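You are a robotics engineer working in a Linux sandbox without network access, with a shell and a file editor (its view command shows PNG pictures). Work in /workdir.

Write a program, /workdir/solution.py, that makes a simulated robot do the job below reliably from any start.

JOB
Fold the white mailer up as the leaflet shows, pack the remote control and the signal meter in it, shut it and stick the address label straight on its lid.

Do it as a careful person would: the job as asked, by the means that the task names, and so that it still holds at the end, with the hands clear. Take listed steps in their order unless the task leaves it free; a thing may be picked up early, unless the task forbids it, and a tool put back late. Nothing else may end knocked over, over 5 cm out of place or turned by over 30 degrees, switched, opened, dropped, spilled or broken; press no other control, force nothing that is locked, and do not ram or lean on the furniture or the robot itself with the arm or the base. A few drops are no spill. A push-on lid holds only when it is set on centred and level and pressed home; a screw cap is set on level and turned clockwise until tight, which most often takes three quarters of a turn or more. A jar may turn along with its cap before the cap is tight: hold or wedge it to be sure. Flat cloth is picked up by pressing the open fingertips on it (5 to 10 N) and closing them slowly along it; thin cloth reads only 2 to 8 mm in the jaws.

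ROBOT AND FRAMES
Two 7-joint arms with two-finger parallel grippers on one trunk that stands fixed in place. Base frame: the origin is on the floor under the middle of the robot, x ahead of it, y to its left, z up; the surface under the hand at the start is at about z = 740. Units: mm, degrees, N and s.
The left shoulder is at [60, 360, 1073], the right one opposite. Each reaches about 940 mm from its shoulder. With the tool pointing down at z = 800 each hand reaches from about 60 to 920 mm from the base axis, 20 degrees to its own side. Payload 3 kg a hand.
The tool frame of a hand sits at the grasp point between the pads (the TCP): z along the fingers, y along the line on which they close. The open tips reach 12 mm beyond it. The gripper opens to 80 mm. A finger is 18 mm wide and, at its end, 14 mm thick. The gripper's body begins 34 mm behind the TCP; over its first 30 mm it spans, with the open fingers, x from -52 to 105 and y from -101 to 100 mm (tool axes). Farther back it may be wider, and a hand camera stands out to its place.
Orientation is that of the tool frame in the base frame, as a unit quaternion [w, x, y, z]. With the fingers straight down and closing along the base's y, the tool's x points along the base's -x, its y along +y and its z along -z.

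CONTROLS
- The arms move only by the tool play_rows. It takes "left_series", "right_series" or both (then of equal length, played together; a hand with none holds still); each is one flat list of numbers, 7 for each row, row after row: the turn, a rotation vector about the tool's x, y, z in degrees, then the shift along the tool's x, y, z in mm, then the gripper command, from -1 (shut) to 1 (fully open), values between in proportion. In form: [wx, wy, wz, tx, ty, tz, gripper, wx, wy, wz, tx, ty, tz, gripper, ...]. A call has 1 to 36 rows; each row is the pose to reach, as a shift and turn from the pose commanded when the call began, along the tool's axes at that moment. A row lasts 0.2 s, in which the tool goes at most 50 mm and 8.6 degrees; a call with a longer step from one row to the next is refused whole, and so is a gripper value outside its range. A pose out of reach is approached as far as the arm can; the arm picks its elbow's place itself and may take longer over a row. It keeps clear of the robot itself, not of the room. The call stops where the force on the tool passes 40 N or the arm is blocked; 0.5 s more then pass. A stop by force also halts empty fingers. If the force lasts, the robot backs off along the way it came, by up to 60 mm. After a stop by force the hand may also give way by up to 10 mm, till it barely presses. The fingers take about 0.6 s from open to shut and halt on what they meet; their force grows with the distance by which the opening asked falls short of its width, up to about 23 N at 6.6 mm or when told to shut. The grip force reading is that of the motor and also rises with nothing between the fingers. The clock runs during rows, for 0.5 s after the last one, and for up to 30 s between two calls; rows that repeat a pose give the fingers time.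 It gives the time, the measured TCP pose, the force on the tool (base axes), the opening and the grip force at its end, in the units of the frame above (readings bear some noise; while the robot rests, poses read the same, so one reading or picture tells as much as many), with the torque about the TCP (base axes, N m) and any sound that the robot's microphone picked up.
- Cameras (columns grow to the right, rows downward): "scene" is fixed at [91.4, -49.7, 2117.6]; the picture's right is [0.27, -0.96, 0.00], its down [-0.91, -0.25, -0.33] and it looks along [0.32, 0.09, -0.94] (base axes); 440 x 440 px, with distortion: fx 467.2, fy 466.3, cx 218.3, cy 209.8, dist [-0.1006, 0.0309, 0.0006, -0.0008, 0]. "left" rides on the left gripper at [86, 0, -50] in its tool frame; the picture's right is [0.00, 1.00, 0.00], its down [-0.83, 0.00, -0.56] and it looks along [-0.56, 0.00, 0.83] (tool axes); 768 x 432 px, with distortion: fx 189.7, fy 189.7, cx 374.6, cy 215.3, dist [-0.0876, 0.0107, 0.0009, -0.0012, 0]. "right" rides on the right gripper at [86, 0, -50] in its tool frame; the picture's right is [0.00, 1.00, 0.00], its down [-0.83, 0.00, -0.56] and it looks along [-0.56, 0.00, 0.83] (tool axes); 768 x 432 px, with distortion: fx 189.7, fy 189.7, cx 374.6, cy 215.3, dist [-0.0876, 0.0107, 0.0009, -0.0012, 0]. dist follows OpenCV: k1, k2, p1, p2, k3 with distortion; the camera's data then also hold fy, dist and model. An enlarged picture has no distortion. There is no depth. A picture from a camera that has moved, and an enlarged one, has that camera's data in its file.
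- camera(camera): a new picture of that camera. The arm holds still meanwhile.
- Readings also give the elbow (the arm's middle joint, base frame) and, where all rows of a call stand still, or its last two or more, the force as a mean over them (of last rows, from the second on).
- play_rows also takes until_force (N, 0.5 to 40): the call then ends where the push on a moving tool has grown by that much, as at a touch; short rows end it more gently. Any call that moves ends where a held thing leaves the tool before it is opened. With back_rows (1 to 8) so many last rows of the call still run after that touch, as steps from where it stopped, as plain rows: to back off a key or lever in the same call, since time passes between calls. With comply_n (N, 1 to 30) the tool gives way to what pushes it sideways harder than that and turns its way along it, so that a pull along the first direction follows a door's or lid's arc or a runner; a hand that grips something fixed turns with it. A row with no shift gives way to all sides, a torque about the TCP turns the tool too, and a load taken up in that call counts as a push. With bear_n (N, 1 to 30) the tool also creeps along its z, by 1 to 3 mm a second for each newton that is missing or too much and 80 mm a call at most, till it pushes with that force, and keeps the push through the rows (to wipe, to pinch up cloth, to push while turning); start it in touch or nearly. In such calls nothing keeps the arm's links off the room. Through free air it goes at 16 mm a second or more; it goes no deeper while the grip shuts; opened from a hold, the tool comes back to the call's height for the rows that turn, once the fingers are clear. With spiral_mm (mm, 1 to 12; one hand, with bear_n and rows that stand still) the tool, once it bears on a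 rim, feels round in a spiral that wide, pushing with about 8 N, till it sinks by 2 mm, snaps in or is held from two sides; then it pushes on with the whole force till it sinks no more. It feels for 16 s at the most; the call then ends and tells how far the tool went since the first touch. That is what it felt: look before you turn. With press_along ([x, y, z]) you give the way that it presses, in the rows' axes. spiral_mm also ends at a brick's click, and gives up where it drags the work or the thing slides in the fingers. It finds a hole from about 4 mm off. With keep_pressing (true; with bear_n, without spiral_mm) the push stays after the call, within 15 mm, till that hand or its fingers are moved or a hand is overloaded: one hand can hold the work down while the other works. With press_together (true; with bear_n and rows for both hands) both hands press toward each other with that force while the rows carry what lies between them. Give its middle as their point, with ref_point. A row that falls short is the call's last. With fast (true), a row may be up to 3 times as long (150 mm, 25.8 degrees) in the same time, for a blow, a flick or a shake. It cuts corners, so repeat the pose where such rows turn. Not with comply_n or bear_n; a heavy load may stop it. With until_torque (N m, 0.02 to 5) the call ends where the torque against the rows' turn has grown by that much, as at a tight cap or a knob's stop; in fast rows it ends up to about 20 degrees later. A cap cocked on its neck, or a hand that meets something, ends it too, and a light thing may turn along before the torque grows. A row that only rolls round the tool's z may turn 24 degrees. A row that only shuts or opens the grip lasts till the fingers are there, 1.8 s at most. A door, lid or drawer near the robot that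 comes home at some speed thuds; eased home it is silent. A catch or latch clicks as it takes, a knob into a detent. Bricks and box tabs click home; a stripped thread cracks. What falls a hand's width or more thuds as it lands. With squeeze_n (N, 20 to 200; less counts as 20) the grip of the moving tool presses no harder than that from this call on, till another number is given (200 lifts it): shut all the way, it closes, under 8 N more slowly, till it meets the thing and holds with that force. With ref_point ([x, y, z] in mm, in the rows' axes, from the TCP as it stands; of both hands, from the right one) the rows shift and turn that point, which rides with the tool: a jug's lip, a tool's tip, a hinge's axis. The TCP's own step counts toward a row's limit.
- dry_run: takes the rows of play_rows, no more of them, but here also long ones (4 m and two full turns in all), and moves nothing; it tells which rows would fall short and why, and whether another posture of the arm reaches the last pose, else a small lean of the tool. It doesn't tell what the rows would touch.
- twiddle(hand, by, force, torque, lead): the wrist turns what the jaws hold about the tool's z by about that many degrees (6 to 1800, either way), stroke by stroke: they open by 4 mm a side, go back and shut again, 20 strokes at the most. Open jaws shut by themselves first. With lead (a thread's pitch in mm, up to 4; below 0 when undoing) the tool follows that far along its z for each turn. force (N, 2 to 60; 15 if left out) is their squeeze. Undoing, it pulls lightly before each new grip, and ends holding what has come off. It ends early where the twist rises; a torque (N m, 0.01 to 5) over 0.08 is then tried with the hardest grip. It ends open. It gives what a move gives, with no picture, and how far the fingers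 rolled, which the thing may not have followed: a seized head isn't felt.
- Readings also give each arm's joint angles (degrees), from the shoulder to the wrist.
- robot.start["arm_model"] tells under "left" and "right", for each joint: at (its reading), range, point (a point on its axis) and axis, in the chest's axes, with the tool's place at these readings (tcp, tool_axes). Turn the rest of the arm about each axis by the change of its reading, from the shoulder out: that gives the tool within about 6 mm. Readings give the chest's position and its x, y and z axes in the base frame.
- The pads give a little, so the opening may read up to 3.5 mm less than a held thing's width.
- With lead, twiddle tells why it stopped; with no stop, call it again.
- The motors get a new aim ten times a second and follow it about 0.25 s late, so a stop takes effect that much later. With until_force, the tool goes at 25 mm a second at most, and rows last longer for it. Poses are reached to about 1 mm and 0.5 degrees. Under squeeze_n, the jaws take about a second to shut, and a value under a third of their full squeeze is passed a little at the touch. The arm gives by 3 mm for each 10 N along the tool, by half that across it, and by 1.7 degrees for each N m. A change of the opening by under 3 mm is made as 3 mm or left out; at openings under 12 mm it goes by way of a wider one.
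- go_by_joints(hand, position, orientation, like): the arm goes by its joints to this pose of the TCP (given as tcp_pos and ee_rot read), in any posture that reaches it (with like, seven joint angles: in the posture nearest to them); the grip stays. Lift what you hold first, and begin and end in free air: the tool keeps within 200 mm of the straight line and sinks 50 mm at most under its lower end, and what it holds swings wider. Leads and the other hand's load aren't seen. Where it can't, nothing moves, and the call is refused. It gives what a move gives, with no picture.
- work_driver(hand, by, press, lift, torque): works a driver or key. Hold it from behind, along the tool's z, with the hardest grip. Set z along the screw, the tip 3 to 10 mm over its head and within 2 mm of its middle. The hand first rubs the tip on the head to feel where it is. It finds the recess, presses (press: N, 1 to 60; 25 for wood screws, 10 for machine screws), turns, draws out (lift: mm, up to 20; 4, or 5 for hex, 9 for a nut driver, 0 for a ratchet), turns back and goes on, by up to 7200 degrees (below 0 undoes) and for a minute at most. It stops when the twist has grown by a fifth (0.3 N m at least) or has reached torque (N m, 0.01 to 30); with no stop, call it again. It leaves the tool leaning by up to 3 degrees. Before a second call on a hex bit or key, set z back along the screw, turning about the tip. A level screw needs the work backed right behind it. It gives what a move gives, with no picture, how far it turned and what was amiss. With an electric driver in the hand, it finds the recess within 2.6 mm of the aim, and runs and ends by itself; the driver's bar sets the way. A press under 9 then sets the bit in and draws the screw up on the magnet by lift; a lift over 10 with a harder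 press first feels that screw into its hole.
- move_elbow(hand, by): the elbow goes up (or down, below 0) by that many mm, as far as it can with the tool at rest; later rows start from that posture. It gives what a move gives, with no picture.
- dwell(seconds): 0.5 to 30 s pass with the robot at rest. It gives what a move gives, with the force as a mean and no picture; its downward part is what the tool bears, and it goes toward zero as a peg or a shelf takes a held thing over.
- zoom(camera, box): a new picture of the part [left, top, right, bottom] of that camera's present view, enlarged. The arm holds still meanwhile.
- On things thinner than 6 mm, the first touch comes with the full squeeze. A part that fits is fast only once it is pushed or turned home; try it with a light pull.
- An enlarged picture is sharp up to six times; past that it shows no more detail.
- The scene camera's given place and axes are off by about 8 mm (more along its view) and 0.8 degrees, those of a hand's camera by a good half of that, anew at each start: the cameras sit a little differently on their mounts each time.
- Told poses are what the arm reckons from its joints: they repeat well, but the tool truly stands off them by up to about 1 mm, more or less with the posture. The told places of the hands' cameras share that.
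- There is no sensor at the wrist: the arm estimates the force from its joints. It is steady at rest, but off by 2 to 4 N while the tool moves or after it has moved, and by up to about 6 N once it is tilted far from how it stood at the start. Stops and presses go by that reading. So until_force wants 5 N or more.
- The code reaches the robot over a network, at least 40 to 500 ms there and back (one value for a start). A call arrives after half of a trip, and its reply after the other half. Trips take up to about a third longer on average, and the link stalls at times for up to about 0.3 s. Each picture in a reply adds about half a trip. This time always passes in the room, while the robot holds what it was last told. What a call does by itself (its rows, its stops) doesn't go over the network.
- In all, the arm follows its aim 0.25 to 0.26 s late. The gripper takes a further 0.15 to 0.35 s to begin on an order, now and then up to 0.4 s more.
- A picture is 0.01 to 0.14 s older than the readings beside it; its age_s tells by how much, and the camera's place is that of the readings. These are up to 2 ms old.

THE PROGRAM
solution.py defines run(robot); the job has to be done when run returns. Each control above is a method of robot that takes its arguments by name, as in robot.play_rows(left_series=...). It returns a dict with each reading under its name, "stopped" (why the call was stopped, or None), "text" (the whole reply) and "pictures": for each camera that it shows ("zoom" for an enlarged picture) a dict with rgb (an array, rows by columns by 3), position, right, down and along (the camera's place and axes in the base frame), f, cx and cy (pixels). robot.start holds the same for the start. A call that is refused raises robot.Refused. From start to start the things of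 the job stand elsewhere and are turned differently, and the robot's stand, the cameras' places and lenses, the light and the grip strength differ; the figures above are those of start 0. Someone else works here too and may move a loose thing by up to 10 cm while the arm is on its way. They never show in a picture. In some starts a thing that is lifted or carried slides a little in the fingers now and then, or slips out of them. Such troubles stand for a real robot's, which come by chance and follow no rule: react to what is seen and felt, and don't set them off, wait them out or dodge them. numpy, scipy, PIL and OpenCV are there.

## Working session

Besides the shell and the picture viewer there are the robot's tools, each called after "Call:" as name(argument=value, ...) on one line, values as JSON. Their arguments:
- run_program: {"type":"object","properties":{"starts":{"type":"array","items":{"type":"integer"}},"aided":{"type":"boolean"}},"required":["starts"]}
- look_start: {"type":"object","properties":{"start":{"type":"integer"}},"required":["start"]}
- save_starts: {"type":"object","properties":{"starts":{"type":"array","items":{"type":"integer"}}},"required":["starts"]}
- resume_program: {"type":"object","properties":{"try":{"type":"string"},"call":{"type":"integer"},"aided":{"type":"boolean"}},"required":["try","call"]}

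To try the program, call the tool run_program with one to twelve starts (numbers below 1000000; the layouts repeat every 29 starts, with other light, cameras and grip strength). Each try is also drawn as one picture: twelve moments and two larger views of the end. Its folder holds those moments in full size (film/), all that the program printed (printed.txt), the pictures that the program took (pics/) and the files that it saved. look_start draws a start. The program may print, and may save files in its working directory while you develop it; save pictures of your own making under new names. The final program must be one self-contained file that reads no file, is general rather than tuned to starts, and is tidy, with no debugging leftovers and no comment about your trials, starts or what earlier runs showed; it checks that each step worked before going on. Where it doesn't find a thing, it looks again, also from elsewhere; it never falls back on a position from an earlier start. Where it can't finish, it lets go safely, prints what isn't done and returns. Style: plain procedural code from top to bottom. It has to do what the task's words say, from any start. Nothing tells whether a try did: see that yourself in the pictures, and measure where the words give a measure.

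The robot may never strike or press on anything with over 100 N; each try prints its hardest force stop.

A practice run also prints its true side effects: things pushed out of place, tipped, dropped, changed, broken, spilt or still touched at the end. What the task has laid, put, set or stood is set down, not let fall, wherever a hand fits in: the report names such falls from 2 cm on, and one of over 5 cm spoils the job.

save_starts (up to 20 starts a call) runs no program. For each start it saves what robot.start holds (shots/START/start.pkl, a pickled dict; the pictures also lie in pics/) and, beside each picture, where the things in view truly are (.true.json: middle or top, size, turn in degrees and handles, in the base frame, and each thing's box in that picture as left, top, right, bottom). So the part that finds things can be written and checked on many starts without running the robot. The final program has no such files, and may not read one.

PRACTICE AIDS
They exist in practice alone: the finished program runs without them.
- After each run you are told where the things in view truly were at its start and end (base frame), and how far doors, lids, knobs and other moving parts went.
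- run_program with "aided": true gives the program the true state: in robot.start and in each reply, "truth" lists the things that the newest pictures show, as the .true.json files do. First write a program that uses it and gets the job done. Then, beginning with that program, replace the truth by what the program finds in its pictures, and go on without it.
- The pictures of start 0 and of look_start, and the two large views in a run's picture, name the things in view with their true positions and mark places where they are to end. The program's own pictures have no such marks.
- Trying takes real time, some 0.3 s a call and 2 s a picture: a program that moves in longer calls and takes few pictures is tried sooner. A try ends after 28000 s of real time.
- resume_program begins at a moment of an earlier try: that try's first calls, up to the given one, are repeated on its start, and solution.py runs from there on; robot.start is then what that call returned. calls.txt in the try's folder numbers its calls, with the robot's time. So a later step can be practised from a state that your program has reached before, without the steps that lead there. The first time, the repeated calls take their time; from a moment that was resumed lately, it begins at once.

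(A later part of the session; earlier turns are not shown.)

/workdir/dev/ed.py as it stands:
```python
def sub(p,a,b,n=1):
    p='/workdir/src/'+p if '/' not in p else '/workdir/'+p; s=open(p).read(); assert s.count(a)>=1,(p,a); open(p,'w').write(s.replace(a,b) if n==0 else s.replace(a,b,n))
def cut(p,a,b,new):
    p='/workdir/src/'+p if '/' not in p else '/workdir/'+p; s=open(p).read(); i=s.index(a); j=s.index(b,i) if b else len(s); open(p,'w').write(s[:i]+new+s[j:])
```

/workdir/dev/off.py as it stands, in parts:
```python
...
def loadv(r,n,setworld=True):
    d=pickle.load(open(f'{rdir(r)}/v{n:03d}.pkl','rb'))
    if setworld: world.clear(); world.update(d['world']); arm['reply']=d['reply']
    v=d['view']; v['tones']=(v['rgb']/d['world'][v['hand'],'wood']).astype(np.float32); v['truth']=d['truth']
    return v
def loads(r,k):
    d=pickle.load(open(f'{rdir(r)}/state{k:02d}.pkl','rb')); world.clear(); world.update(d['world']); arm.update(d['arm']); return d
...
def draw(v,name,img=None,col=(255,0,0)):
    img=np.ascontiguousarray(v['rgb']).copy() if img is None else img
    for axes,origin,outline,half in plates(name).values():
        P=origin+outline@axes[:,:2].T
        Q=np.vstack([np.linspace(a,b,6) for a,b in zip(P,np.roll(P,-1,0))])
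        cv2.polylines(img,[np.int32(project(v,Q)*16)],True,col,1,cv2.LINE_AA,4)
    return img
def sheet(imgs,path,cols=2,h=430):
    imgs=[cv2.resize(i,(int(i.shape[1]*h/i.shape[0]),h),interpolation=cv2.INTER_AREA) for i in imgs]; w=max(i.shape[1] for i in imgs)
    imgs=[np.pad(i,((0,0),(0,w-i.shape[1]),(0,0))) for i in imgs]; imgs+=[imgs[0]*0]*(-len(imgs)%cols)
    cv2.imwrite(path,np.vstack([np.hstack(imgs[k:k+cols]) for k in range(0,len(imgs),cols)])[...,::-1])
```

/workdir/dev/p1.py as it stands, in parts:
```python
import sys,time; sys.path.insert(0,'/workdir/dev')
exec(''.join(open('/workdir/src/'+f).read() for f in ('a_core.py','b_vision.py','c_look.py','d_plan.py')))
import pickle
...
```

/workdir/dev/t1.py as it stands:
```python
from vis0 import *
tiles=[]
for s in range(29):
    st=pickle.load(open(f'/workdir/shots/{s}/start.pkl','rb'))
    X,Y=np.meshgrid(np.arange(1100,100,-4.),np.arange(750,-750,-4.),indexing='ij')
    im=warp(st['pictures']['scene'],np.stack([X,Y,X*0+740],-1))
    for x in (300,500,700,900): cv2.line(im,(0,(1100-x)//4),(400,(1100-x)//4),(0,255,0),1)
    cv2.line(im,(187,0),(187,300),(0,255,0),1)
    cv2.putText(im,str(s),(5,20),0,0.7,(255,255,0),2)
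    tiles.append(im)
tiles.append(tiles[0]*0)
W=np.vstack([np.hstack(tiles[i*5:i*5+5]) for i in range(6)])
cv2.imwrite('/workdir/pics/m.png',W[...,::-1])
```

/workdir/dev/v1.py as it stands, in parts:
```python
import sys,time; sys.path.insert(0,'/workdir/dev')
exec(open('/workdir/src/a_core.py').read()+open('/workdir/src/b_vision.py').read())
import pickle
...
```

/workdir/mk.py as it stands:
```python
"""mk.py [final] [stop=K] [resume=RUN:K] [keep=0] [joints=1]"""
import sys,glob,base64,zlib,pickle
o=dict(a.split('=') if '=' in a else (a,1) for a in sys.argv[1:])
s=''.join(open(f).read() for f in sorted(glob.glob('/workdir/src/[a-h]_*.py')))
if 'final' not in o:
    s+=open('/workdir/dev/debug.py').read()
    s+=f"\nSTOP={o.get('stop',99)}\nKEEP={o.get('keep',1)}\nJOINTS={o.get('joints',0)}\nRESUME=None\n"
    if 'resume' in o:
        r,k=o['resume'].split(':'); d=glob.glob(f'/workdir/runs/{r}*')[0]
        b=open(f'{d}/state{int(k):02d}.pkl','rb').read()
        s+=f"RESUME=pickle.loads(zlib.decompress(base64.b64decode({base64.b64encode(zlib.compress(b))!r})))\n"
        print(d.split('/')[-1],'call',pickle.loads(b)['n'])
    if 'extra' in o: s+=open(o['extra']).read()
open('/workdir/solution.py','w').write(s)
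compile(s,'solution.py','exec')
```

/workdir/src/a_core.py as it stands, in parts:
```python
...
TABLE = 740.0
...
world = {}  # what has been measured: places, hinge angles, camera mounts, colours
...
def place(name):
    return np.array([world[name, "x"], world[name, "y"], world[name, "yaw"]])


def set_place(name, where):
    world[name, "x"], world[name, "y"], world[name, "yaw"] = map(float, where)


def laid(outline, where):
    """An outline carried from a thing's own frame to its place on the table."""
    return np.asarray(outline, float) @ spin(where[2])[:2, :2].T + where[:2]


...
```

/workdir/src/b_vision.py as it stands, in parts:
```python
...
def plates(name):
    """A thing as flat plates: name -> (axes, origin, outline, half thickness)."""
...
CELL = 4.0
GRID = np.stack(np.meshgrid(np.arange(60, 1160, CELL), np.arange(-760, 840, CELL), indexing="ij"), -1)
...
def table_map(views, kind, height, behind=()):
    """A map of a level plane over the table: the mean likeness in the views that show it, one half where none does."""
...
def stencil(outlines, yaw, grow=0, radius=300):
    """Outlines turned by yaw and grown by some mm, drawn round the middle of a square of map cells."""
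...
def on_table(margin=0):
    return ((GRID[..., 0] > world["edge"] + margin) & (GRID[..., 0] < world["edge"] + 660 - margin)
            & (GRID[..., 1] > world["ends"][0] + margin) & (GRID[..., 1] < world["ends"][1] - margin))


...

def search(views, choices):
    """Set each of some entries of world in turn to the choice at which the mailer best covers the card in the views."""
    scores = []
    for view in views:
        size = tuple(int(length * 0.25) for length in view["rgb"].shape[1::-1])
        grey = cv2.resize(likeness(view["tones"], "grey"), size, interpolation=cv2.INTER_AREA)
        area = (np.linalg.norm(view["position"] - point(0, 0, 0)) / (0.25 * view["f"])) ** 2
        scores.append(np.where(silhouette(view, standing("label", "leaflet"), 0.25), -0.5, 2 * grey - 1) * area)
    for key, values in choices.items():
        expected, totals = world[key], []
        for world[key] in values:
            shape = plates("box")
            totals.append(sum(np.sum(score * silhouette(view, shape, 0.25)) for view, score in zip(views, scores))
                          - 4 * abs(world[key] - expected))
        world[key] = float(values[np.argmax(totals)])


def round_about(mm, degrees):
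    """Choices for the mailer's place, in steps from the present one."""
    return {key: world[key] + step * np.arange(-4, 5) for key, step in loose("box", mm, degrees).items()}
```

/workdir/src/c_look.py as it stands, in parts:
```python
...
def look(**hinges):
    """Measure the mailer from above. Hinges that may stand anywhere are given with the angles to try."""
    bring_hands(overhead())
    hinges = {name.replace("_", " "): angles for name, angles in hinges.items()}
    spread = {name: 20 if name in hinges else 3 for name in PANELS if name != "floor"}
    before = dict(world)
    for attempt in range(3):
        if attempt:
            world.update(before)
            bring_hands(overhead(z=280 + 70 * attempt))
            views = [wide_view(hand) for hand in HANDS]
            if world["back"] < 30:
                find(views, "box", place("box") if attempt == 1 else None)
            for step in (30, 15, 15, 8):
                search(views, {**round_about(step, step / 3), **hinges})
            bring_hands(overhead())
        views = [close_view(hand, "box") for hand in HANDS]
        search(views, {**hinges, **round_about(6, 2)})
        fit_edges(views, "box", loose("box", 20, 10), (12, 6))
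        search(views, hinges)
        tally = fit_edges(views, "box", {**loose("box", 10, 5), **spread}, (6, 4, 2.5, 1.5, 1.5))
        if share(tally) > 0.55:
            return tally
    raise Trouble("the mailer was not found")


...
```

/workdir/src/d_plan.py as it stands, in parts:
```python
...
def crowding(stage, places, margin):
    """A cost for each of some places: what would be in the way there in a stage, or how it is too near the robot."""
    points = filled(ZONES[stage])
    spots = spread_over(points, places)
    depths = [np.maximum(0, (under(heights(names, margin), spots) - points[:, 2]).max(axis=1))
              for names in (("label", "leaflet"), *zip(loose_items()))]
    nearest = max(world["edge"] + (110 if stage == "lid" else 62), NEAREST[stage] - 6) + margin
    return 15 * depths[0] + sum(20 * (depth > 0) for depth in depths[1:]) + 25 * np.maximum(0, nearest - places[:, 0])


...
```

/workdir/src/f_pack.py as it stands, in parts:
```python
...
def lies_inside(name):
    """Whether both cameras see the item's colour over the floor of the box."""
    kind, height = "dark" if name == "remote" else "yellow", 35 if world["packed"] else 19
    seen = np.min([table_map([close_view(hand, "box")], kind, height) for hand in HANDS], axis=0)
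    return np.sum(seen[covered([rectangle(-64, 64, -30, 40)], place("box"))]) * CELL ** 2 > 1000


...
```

```bash
cd /workdir; cat dev/ed.py dev/off.py dev/fake.py dev/fakeall.sh dev/mont.py; ls runs; ls runs/078_start17 | head -80; ls /tmp; nproc; free -g
```

```text
def sub(p,a,b,n=1):
    p='/workdir/src/'+p if '/' not in p else '/workdir/'+p; s=open(p).read(); assert s.count(a)>=1,(p,a); open(p,'w').write(s.replace(a,b) if n==0 else s.replace(a,b,n))
def cut(p,a,b,new):
    p='/workdir/src/'+p if '/' not in p else '/workdir/'+p; s=open(p).read(); i=s.index(a); j=s.index(b,i) if b else len(s); open(p,'w').write(s[:i]+new+s[j:])
import sys,time,glob,pickle
exec(compile(''.join(open(f).read() for f in sorted(glob.glob('/workdir/src/[a-h]_*.py'))),'sol','exec'))
np.set_printoptions(precision=1,suppress=True,linewidth=200)
THING = {"box": "white mailer", "remote": "remote control", "meter": "signal meter", "label": "address label"}
def rdir(r): return glob.glob(f'/workdir/runs/{r}')[0] if glob.glob(f'/workdir/runs/{r}') else glob.glob(f'/workdir/runs/{r}*')[0]
def loadv(r,n,setworld=True):
    d=pickle.load(open(f'{rdir(r)}/v{n:03d}.pkl','rb'))
    if setworld: world.clear(); world.update(d['world']); arm['reply']=d['reply']
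    v=d['view']; v['tones']=(v['rgb']/d['world'][v['hand'],'wood']).astype(np.float32); v['truth']=d['truth']
    return v
def loads(r,k):
    d=pickle.load(open(f'{rdir(r)}/state{k:02d}.pkl','rb')); world.clear(); world.update(d['world']); arm.update(d['arm']); return d
def err(name,T):
    t=T[THING[name]]; d=(place(name)[:2]-t['centre'][:2])@spin(t['yaw'])[:2,:2]
    return np.r_[d,wrap(world[name,'yaw']-t['yaw'],360 if name in('box','label') else 180)]
def draw(v,name,img=None,col=(255,0,0)):
    img=np.ascontiguousarray(v['rgb']).copy() if img is None else img
    for axes,origin,outline,half in plates(name).values():
        P=origin+outline@axes[:,:2].T
        Q=np.vstack([np.linspace(a,b,6) for a,b in zip(P,np.roll(P,-1,0))])
        cv2.polylines(img,[np.int32(project(v,Q)*16)],True,col,1,cv2.LINE_AA,4)
    return img
def sheet(imgs,path,cols=2,h=430):
    imgs=[cv2.resize(i,(int(i.shape[1]*h/i.shape[0]),h),interpolation=cv2.INTER_AREA) for i in imgs]; w=max(i.shape[1] for i in imgs)
    imgs=[np.pad(i,((0,0),(0,w-i.shape[1]),(0,0))) for i in imgs]; imgs+=[imgs[0]*0]*(-len(imgs)%cols)
    cv2.imwrite(path,np.vstack([np.hstack(imgs[k:k+cols]) for k in range(0,len(imgs),cols)])[...,::-1])
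"""Kinematic stand-in for the robot: checks reach, joint limits and arm-arm distance for every layout."""
import sys,time,pickle,traceback; sys.path.insert(0,'/workdir/dev')
import glob
exec(compile(''.join(open(f).read() for f in sorted(glob.glob('/workdir/src/[a-h]_*.py'))),'sol','exec'))
np.set_printoptions(precision=0,suppress=True,linewidth=200)
import os; V=os.environ.get('V')
ST=pickle.load(open('/workdir/shots/1/start.pkl','rb'))
def seg(a,b,n=6): return np.linspace(a,b,n)
class Fake:
    Refused=RuntimeError
    def __init__(s):
        s.start=ST; s.q={h:np.array(ST[h+'_joint angles'],float) for h in HANDS}; s.w={h:80 for h in HANDS}; s.notes={}; s.t=0; s.last=0
    def note(s,kind,val):
        fr=[f.name for f in traceback.extract_stack() if f.filename=='sol' and f.name not in('go','move','<lambda>','achieve','fold_box','run','fill_box','shut_box','label_box','jaws','travel','bring_hands','bear','rise')]
        fr=fr or ['survey']
        k=(fr[0] if fr[0]!='make_ready' or len(fr)<2 else fr[1])+':'+kind; s.notes[k]=max(s.notes.get(k,0),round(val))
    def track(s,h,p,R,q,it=12):
        low,high=np.array(ST['arm_model'][h]['range']).T
        for i in range(it):
            p1,R1,P,A=forward(h,q); e=np.append((p-p1)/300,cv2.Rodrigues(R@R1.T)[0])
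            if abs(e).max()<0.002 and i: break
            J=np.hstack([np.cross(A,p1-P)/300,A]).T
            for _ in range(2):
                d=np.degrees(J.T@np.linalg.solve(J@J.T+0.001*np.eye(6),e)); J[:,((q<=low)&(d<0))|((q>=high)&(d>0))]=0
            q=np.clip(q+d*min(1,15/(abs(d).max()+1e-9)),low,high)
        p1,R1,P,A=forward(h,q); return q,np.linalg.norm(p1-p)+100*np.linalg.norm(cv2.Rodrigues(R@R1.T)[0])
    def body(s,h):
        p,R,P,A=forward(h,s.q[h])
        pts=np.vstack([seg(P[1],P[3]),seg(P[3],P[4],8),seg(P[4],P[6],3),seg(P[6],p-110*R[:,2],2),p+seg((0,-72,-66),(0,72,-66))@R.T,p+np.array([(86,0,-62),(0,0,0)])@R.T])
        return pts,np.array([65]*6+[55]*8+[55]*3+[45]*2+[33]*6+[20,10])
    def check(s):
        (a,ra),(b,rb)=s.body('left'),s.body('right')
        d=(np.linalg.norm(a[:,None]-b,axis=2)-ra[:,None]-rb).min()
        if d<-2: s.note('arms',-d)
        for pts,r in((a,ra),(b,rb)):
            d=(under(s.top,pts[:-8])+TABLE-pts[:-8,2]+r[:-8]*0.7).max()
            if d>0: s.note('link',d)
    def reply(s):
        r={'stopped':None}
        for h in HANDS:
            p,R=s.pose[h]; x,y,z,w=Rotation.from_matrix(R).as_quat()
            r.update({h+'_tcp_pos':p,h+'_ee_rot':[w,x,y,z],h+'_width':s.w[h],h+'_wrist_force':[0,0,0],h+'_joint angles':s.q[h]})
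        return r
    def play_rows(s,**kw):
        base=dict(s.pose); rows={h:np.reshape(kw[h+'_series'],(-1,7)) for h in HANDS if h+'_series' in kw}
        for k in range(len(next(iter(rows.values())))):
            for h,r in rows.items():
                p,R=base[h]; s.pose[h]=(p+R@r[k,3:6],R@turn(r[k,:3],1)); s.w[h]=max((r[k,6]+1)*40,s.held)
                q,e=s.track(h,*s.pose[h],s.q[h]); s.q[h]=q
                if e>3:
                    s.note('reach'+h[0],e)
                    if V and e>s.last+8: s.last=e; print('  reach',h,round(e),s.pose[h][0],q,[f.name+':'+str(f.lineno) for f in traceback.extract_stack()[-6:-2]])
                elif k==0: s.last=0
                P=s.pose[h][0]+hand_points(s.pose[h][1],s.w[h]); t=under(s.top,P); d=np.where(t>0,t+TABLE-P[:,2],0).max()
                if d>0 and not s.free: s.note('hit'+h[0],d)
            if k%2==0: s.check()
            s.t+=0.2
        s.t+=0.8
        return s.reply()
    def go_by_joints(s,hand,position,orientation,like):
        w,x,y,z=orientation; s.pose[hand]=(np.array(position),Rotation.from_quat([x,y,z,w]).as_matrix())
        s.q[hand],e=s.track(hand,*s.pose[hand],np.array(like),60); s.t+=2
        if e>3: s.note('go'+hand[0],e)
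        s.check(); return s.reply()
    def dwell(s,seconds): s.t+=seconds; return s.reply()
L=pickle.load(open('/workdir/dev/layouts.pkl','rb'))
def look(**k): bring_hands(overhead()); return {}
def relocate(h,n): fake.held=SIZES[n][1] if n!='label' else 0; fake.free=n=='label'; return 0
def lies_inside(n): fake.held=3; return True
def label_is_on(): return True
def close_view(*a): return None
def fit_edges(*a): return {'label':(9,9)}
def recover(t): fake.notes['TROUBLE '+str(t)]=1; rise()
def survey(): 
    world.update(L[layout]); world['packed']=[]; world['edge']=max(244,world['leaflet','x']-465); fake.top=heights(('label','leaflet'),2)
    for poses in (overhead(z=270), overhead(0, 0, 250, 0, 260), overhead(90, 0, 130, 130, 290),overhead(0, 0, 220, 60, 330), overhead()): move({hand: [pose] for hand, pose in poses.items()})
_c=choose_label_grip
def choose_label_grip(*a):
    t=time.time(); r=_c(*a); fake.notes[f'{r[0]} {r[1]}']=round(time.time()-t); return r
_p=park
def park(n,t): _p(n,t); fake.notes['park '+n]=place(n); fake.held=3
_s=slide_blank
def slide_blank(g,p): _s(g,p); fake.notes['S%d'%len(fake.notes)]=place('box')
_d=drag
def drag(p): _d(p); fake.held=3; fake.notes['D%d'%len(fake.notes)]=place('box')
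for layout in map(int,sys.argv[1:]):
    fake=Fake(); world.clear(); arm['reply']=ST; fake.pose={h:measured(h) for h in HANDS}; fake.held=3; fake.free=False
    run(fake); print(layout,'t=%.0f'%fake.t,' '.join(f'{k}={v}' for k,v in fake.notes.items()),flush=True)
cd /workdir; (python dev/fake.py $(seq 0 14) > /tmp/f1.txt 2>&1 &  python dev/fake.py $(seq 15 28) > /tmp/f2.txt 2>&1; wait); cat /tmp/f1.txt /tmp/f2.txt | grep -v "^The m" | sed 's/\. / /g; s/\.\]/]/g; s/  */ /g; s/ lay_label:arms=[0-9]*//; s/ -90\]/]/g; s/ 270\]/]/g; s/[SD][0-9]*=\[ */[/g'
import sys
from PIL import Image, ImageDraw
import os
out=sys.argv[1]; cols=int(sys.argv[2]); fs=sys.argv[3:]
ims=[Image.open(f).convert('RGB') for f in fs]
w=max(i.size[0] for i in ims); h=max(i.size[1] for i in ims)
rows=(len(ims)+cols-1)//cols
W=Image.new('RGB',(w*cols,h*rows))
for k,(i,f) in enumerate(zip(ims,fs)):
    W.paste(i,((k%cols)*w,(k//cols)*h)); ImageDraw.Draw(W).text(((k%cols)*w+3,(k//cols)*h+3),os.path.basename(f),fill=(255,255,0))
W.save(out)
003_start0
004_start0
005_start1
006_start1
007_start1
008_start1
009_start1
010_start1
011_start1
012_start1
013_start1
014_start1
015_start2
016_start22
017_start22
018_start22
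019_start22
020_start18
021_start2
022_start2
023_start2
024_start2
025_start2
026_start2
027_start2
028_start1
029_start1
030_start1
031_start1
032_start1
033_start1
034_start1
035_start1
036_start1
037_start1
038_start1
039_start1
040_start1
041_start1
042_start1
043_start1
044_start1
045_start1
046_start1
047_start1
048_start1
049_start1
050_start1
051_start1
052_start1
053_start1
054_start1
055_start1
056_start1
057_start1
058_start1
059_start1
060_start1
061_start1
062_start1
063_start1
064_start1
065_start1
066_start1
067_start1
068_start1
069_start1
070_start1
071_start1
072_start1
073_start1
074_start1
076_start0
076_start1
076_start13
076_start20
077_start1
078_start17
calls.txt
film.png
log.txt
printed.txt
solution.py
state01.pkl
state02.pkl
state03.pkl
state04.pkl
state05.pkl
state06.pkl
state07.pkl
state08.pkl
state09.pkl
state10.pkl
state11.pkl
v002.pkl
v003.pkl
v005.pkl
v006.pkl
v008.pkl
v009.pkl
v011.pkl
v012.pkl
v014.pkl
v015.pkl
v017.pkl
v018.pkl
v031.pkl
v032.pkl
v060.pkl
v061.pkl
v083.pkl
v084.pkl
v100.pkl
v101.pkl
v124.pkl
v125.pkl
v151.pkl
v152.pkl
v178.pkl
v179.pkl
v212.pkl
v213.pkl
v227.pkl
v228.pkl
v261.pkl
v262.pkl
v266.pkl
v270.pkl
v271.pkl
v279.pkl
v280.pkl
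v281.pkl
v282.pkl
v286.pkl
v287.pkl
v289.pkl
v290.pkl
v305.pkl
v306.pkl
v307.pkl
v308.pkl
v326.pkl
v327.pkl
v328.pkl
v329.pkl
v333.pkl
v334.pkl
a.png
bash_jobs.1000
bash_tool_18442f70-4605-4849-a40e-799031a386ca
f0.txt
f1.txt
f2.txt
line_io_timeout_responses
m.png
t1.py
2
               total        used        free      shared  buff/cache   available
Mem:               3           0           3           0           0           3
Swap:              0           0           0
```

```bash
cd /workdir; cat /tmp/t1.py; cat > /tmp/e.py <<'EOF'
exec(open('/workdir/dev/ed.py').read())
cut('b_vision.py','def search(views, choices):','def search(views, choices):','''def shadow(view, height):
    """The outlines of the mailer's panels as a view shows them against a level plane, from the mailer's origin."""
    eye, outlines = view["position"], []
    for axes, origin, outline, _ in plates("box").values():
        ray = origin + outline @ axes[:, :2].T - eye
        outlines.append(eye[:2] + ray[:, :2] * (TABLE + height - eye[2]) / ray[:, 2:] - place("box")[:2])
    return outlines


def find_folded(views, mm, yaws, hinge, angles):
    """Search at once for the place of the mailer as it is folded, and for the angle of one of its hinges."""
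    maps = [(2 * table_map([view], "grey", 30, ("label", "leaflet")) - 1) * on_table() for view in views]
    allowed = np.linalg.norm(GRID - place("box")[:2], axis=-1) < mm
    best = (-np.inf,)
    for world["box", "yaw"] in world["box", "yaw"] + yaws:
        for world[hinge] in angles:
            score = sum(cv2.filter2D(image, -1, stencil(shadow(view, 30), 0)) for view, image in zip(views, maps))
            best = max(best, (score[allowed].max(), *GRID[allowed][score[allowed].argmax()], world["box", "yaw"], world[hinge]))
    set_place("box", best[1:4])
    world[hinge] = float(best[4])


''')
EOF
python /tmp/e.py
cat > /tmp/t2.py <<'EOF'
exec(open('/workdir/dev/off.py').read())
vs=[loadv('078',n) for n in (326,327,328,329,333,334)]
for v in vs: print(v['rgb'].shape,v['position'],v['f'])
loads('078',11); world['back'],world['lid']=88.,12.
print(place('box'))
wide=[v for v in vs if 'dist' in v]; zoom=[v for v in vs if 'dist' not in v][:2]
for views in (wide,zoom):
    loads('078',11); world['back'],world['lid']=88.,12.
    t=time.time()
    find_folded(views,170,np.arange(-60,61,10),'lid',np.arange(-90,97,18)); print(place('box'),world['lid'],time.time()-t)
    find_folded(views,40,np.arange(-12,13,3),'lid',np.arange(-90,97,12)); print(place('box'),world['lid'],time.time()-t)
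sheet([draw(v,'box') for v in wide+zoom],'/tmp/a.png')
EOF
python /tmp/t2.py
```

```text
exec(open('/workdir/dev/off.py').read())
for r in sorted(glob.glob('/workdir/runs/07[68]*')):
    r=r.split('/')[-1]
    V=[loadv(r,2),loadv(r,3)]; T=V[1]['truth']; loads(r,1)
    for n in ITEMS:
        print('  ',n,find(V,n),'%.2f'%world[n,'score'],err(n,T),end=' ')
    print()
for a in (281,307):
    V=[loadv('078',a),loadv('078',a+1)]
    for kind,h in (('dark',19),('yellow',19)):
        seen=np.min([table_map([v],kind,h) for v in V],axis=0); print(kind,np.sum(seen[covered([rectangle(-64, 64, -30, 40)], place("box"))])*16)
V=[loadv('078',328),loadv('078',329)]; loads('078',11); world['lid']=12.
t=time.time(); hinges={'lid':np.arange(-90,97,6)}
for step in (30,15,15,8): search(V,{**round_about(step,step/3),**hinges}); print(place('box'),world['lid'],time.time()-t)
V=[loadv('078',326),loadv('078',327)]; loads('078',11); world['lid']=12.
search(V,{**hinges,**round_about(6,2)}); print(place('box'),world['lid']); fit_edges(V, "box", loose("box", 20, 10), (12, 6)); search(V,hinges); print(place('box'),world['lid'])
t=fit_edges(V, "box", {**loose("box", 10, 5), **{name: 20 if name in hinges else 3 for name in PANELS if name != "floor"}}, (6, 4, 2.5, 1.5, 1.5)); print(place('box'),world['lid'],share(t))
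(435, 768, 3) [ 391.8  150.9 1069.3] 454.0
(435, 768, 3) [ 391.1 -122.3 1071.2] 446.1
(432, 768, 3) [ 391.8  150.9 1069.3] 189.7
(432, 768, 3) [ 391.1 -122.2 1071.2] 189.7
(432, 768, 3) [ 391.6  150.  1159.5] 189.7
(432, 768, 3) [ 391.8 -122.7 1161.1] 189.7
[425.9  13.2 -90.9]
[368.   -4.  -80.9] -18.0 3.526676893234253
[376.   -4.  -77.9] -30.0 6.93356466293335
[364.   -4.  -80.9] -18.0 1.5823383331298828
[380.   -4.  -77.9] -30.0 3.0663979053497314
```

```bash
cd /workdir; cat > /tmp/e.py <<'EOF'
exec(open('/workdir/dev/ed.py').read())
sub('c_look.py','''            for step in (30, 15, 15, 8):
                search(views, {**round_about(step, step / 3), **hinges})
''','''            else:
                hinge, angles = next(iter(hinges.items()), ("lid", [world["lid"]]))
                find_folded(views, 170 * attempt, np.arange(-60, 61, 10), hinge, angles[::3])
                find_folded(views, 40, np.arange(-12, 13, 3), hinge, angles[::2])
''')
sub('f_pack.py','''    kind, height = "dark" if name == "remote" else "yellow", 35 if world["packed"] else 19
''','''    kind, height, least = ("dark", 19, 1000) if name == "remote" else ("yellow", 35, 300)
''')
sub('f_pack.py','* CELL ** 2 > 1000','* CELL ** 2 > least')
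sub('d_plan.py','''    return 15 * depths[0] + sum(20 * (depth > 0) for depth in depths[1:]) + 25 * np.maximum(0, nearest - places[:, 0])
''','''    cost = 15 * depths[0] + sum(20 * (depth > 0) for depth in depths[1:]) + 25 * np.maximum(0, nearest - places[:, 0])
    before_feeder = np.linalg.norm(places[:, :2] - laid((0, -140), place("label")), axis=1)
    return cost + 3 * np.maximum(0, 190 - before_feeder) * (stage == "lid")
''')
EOF
python /tmp/e.py; time python dev/fake.py 11 17; python mk.py
```

```text
The mailer is folded, packed, shut and labelled.
11 t=861 S0=[ 470.  184. -100.] D1=[ 470.   80. -100.] right (54, 0, -1)=2 D3=[518. 168.   0.] right (54, 0, 1)=2 press_label:arms=6
The mailer is folded, packed, shut and labelled.
17 t=832 S0=[430.  16. -90.] right (36, 0, -1)=2 D2=[462.  16.   0.] right (36, 0, 1)=2
real	0m26.910s
user	0m23.163s
sys	0m3.903s
```

Call:
run_program(starts=[17,1], aided=true)

```text
start 17: the program ran to its end; ended at 640 s after 292 calls; force stops 3, the hardest at 50 N; side effects: none; picture: runs/079_start17/film.png
truly, at the start (base frame, mm): white mailer middle [493.0, 10.0, 741.0], turned -48.0 degrees; remote control middle [548.0, 282.0, 748.0], turned 178.0 degrees; white mailer inside top [495.0, 12.0, 743.0], turned -48.0 degrees; signal meter middle [491.0, 427.0, 748.0], turned 17.0 degrees; address label middle [665.0, -408.0, 815.0], turned -82.0 degrees; white mailer left lid wing middle [540.0, 196.0, 741.0], turned to 0.0 degrees (shut 90.0, open 0.0); white mailer tuck flap middle [667.0, 169.0, 741.0], turned to -0.0 degrees (shut 90.0, open 0.0); white mailer right front ear middle [511.0, -129.0, 741.0], turned to -0.0 degrees (shut 90.0, open 0.0); white mailer lid middle [611.0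, 118.0, 741.0], turned to -0.0 degrees (shut 90.0, open 0.0); white mailer right inner wall middle [620.0, -131.0, 741.0], turned to -0.0 degrees (shut 90.0, open 0.0); white mailer right wall top middle [599.0, -108.0, 741.0], turned to -0.0 degrees (shut 90.0, open 0.0); white mailer right outer wall middle [577.0, -83.0, 741.0], turned to -0.0 degrees (shut 90.0, open 0.0); white mailer left back ear middle [474.0, 148.0, 741.0], turned to 0.0 degrees (shut 90.0, open 0.0); white mailer back wall middle [553.0, 64.0, 741.0], turned to -0.0 degrees (shut 90.0, open 0.0); white mailer front wall middle [433.0, -45.0, 741.0], turned to 0.0 degrees (shut 90.0, open 0.0); white mailer right back ear middle [629.0, -22.0, 741.0], turned to 0.0 degrees (shut 90.0, open 0.0)
truly, at the end (base frame, mm): white mailer middle [447.0, 17.0, 741.0], turned -88.0 degrees; remote control middle [548.0, 282.0, 748.0], turned 178.0 degrees; white mailer inside top [451.0, 17.0, 743.0], turned -88.0 degrees; signal meter middle [491.0, 427.0, 748.0], turned 17.0 degrees; address label middle [665.0, -408.0, 815.0], turned -82.0 degrees; white mailer right lid wing middle [569.0, -65.0, 814.0], turned to 88.7 degrees (shut 90.0, open 0.0); white mailer left lid wing middle [563.0, 105.0, 814.0], turned to 89.6 degrees (shut 90.0, open 0.0); white mailer tuck flap middle [627.0, 22.0, 809.0], turned to 64.2 degrees (shut 90.0, open 0.0); white mailer lid middle [563.0, 20.0, 793.0], turned to -81.5 degrees (shut 90.0, open 0.0); white mailer right back ear middle [487.0, -76.0, 774.0], turned to 87.6 degrees (shut 90.0, open 0.0); white mailer right inner wall middle [452.0, -127.0, 783.0], turned to 59.6 degrees (shut 90.0, open 0.0); white mailer left back ear middle [481.0, 111.0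, 774.0], turned to 87.1 degrees (shut 90.0, open 0.0); white mailer back wall middle [506.0, 18.0, 770.0], turned to 75.1 degrees (shut 90.0, open 0.0); white mailer right front ear middle [420.0, -79.0, 771.0], turned to 85.3 degrees (shut 90.0, open 0.0); white mailer right outer wall middle [451.0, -108.0, 747.0], turned to 10.7 degrees (shut 90.0, open 0.0); white mailer left front ear middle [414.0, 110.0, 771.0], turned to 84.7 degrees (shut 90.0, open 0.0)
truly, parts that move: white mailer left lid wing turns from 90 (shut) to 0 (open) degrees: 0 at the start, 0 to 153.2 on the way, 89.6 at the end; white mailer tuck flap turns from 90 (shut) to 0 (open) degrees: -0 at the start, -0 to 113 on the way, 64.2 at the end; white mailer right front ear turns from 90 (shut) to 0 (open) degrees: -0 at the start, -34 to 143.9 on the way, 85.3 at the end; white mailer lid turns from 90 (shut) to 0 (open) degrees: -0 at the start, -140 to -0 on the way, -81.5 at the end; white mailer right inner wall turns from 90 (shut) to 0 (open) degrees: -0 at the start, -0 to 116.3 on the way, 59.6 at the end; white mailer right wall top turns from 90 (shut) to 0 (open) degrees: -0 at the start, -0.4 to 100.3 on the way, 48.2 at the end; white mailer right outer wall turns from 90 (shut) to 0 (open) degrees: -0 at the start, -0.5 to 90.4 on the way, 10.7 at the end; white mailer left back ear turns from 90 (shut) to 0 (open) degrees: 0 at the start, -40.6 to 147.8 on the way, 87.1 at the end
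Trouble: a move was stopped: stopped in row 4 (right hand): the force on the tool passed its limit at 43 N (the readings are from after the stop); the commanded pose is now the measured one
Trouble: a move was stopped: stopped in row 9 (right hand): the force on the tool passed its limit at 50 N (the readings are from after the stop); the commanded pose is now the measured one
Trouble: a move was stopped: stopped in row 3 (right hand): the force on the tool passed its limit at 40 N (the readings are from after the stop); the commanded pose is now the measured one
Trouble: rolling a side wall failed
Not done: folding the mailer, packing it, shutting it, labelling it
step 7 calls 292 t 640.4

start 1: the program ran to its end; ended at 288 s after 165 calls; force stops 8, the hardest at 84 N; side effects: none; picture: runs/079_start1/film.png
truly, at the start (base frame, mm): white mailer middle [376.0, -50.0, 741.0], turned -88.0 degrees; remote control middle [443.0, 286.0, 748.0], turned -112.0 degrees; white mailer inside top [380.0, -50.0, 743.0], turned -88.0 degrees; signal meter middle [667.0, 296.0, 748.0], turned -174.0 degrees; address label middle [560.0, -399.0, 815.0], turned -82.0 degrees; label feeder middle [601.0, -393.0, 777.0], turned -82.0 degrees; white mailer right lid wing middle [540.0, -151.0, 741.0], turned to 0.0 degrees (shut 90.0, open 0.0); white mailer right back ear middle [459.0, -162.0, 741.0], turned to 0.0 degrees (shut 90.0, open 0.0); leaflet middle [790.0, -65.0, 873.0], turned -85.0 degrees; white mailer right inner wall middle [381.0, -240.0, 741.0], turned to -0.0 degrees (shut 90.0, open 0.0); white mailer right wall top middle [380.0, -208.0, 741.0], turned to -0.0 degrees (shut 90.0, open 0.0); white mailer left lid wing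 middle [534.0, 61.0, 741.0], turned to 0.0 degrees (shut 90.0, open 0.0); white mailer right outer wall middle [380.0, -175.0, 741.0], turned to -0.0 degrees (shut 90.0, open 0.0); white mailer tuck flap middle [612.0, -43.0, 741.0], turned to -0.0 degrees (shut 90.0, open 0.0); white mailer lid middle [537.0, -45.0, 741.0], turned to -0.0 degrees (shut 90.0, open 0.0); white mailer left back ear middle [453.0, 67.0, 741.0], turned to 0.0 degrees (shut 90.0, open 0.0)
truly, at the end (base frame, mm): white mailer middle [404.0, 17.0, 741.0], turned -89.0 degrees; remote control middle [445.0, 392.0, 748.0], turned -157.0 degrees; white mailer inside top [408.0, 17.0, 743.0], turned -89.0 degrees; signal meter middle [667.0, 296.0, 748.0], turned -174.0 degrees; address label middle [560.0, -399.0, 815.0], turned -82.0 degrees; white mailer right back ear middle [486.0, -95.0, 749.0], turned to 18.7 degrees (shut 90.0, open 0.0); white mailer left back ear middle [481.0, 133.0, 745.0], turned to 9.9 degrees (shut 90.0, open 0.0); white mailer left lid wing middle [562.0, 126.0, 742.0], turned to 1.2 degrees (shut 90.0, open 0.0); white mailer right lid wing middle [567.0, -86.0, 742.0], turned to 0.7 degrees (shut 90.0, open 0.0); white mailer right outer wall middle [407.0, -109.0, 742.0], turned to 0.0 degrees (shut 90.0, open 0.0); white mailer right wall top middle [408.0, -142.0, 742.0], turned to 0.1 degrees (shut 90.0, open 0.0); white mailer left outer wall middle [401.0, 142.0, 742.0], turned to 0.3 degrees (shut 90.0, open 0.0); white mailer left wall top middle [401.0, 175.0, 742.0], turned to 0.9 degrees (shut 90.0, open 0.0); white mailer right inner wall middle [408.0, -174.0, 742.0], turned to 0.2 degrees (shut 90.0, open 0.0); white mailer left inner wall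 middle [400.0, 207.0, 743.0], turned to 1.0 degrees (shut 90.0, open 0.0); white mailer back wall middle [485.0, 18.0, 741.0], turned to -0.0 degrees (shut 90.0, open 0.0)
truly, parts that move: white mailer right lid wing turns from 90 (shut) to 0 (open) degrees: 0 at the start, 0 to 1.2 on the way, 0.7 at the end; white mailer right back ear turns from 90 (shut) to 0 (open) degrees: 0 at the start, -0.1 to 22 on the way, 18.7 at the end; white mailer right inner wall turns from 90 (shut) to 0 (open) degrees: -0 at the start, -0.1 to 1 on the way, 0.2 at the end; white mailer right wall top turns from 90 (shut) to 0 (open) degrees: -0 at the start, -0.1 to 0.9 on the way, 0.1 at the end; white mailer left lid wing turns from 90 (shut) to 0 (open) degrees: 0 at the start, 0 to 1.2 on the way, 1.2 at the end; white mailer right outer wall turns from 90 (shut) to 0 (open) degrees: -0 at the start, -0 to 0.5 on the way, 0 at the end; white mailer tuck flap turns from 90 (shut) to 0 (open) degrees: -0 at the start, -0 to 0.7 on the way, 0.7 at the end; white mailer lid turns from 90 (shut) to 0 (open) degrees: -0 at the start, -0.7 to 0.1 on the way, 0.1 at the end
Trouble: a move was stopped: stopped in row 2 (right hand): the force on the tool passed its limit at 40 N (the readings are from after the stop); the commanded pose is now the measured one
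Trouble: a move was stopped: stopped in row 3 (right hand): the force on the tool passed its limit at 71 N (the readings are from after the stop); the commanded pose is now the measured one
Trouble: a move was stopped: stopped in row 4 (left hand): the force on the tool passed its limit at 46 N (the readings are from after the stop); the commanded pose is now the measured one
Trouble: a move was stopped: stopped in row 5 (right hand): the force on the tool passed its limit at 84 N (the readings are from after the stop); the commanded pose is now the measured one
Trouble: a move was stopped: stopped in row 5 (right hand): the force on the tool passed its limit at 40 N (the readings are from after the stop); the commanded pose is now the measured one
Trouble: a move was stopped: stopped in row 3 (right hand): the force on the tool passed its limit at 47 N (the readings are from after the stop); the commanded pose is now the measured one
Trouble: a move was stopped: stopped in row 6 (right hand): the force on the tool passed its limit at 40 N (the readings are from after the stop); the commanded pose is now the measured one
Trouble: a move was stopped: stopped in row 3 (right hand): the force on the tool passed its limit at 40 N (the readings are from after the stop); the commanded pose is now the measured one
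Trouble: raising the front wall failed
Not done: folding the mailer, packing it, shutting it, labelling it
step 1 calls 165 t 288.4
```

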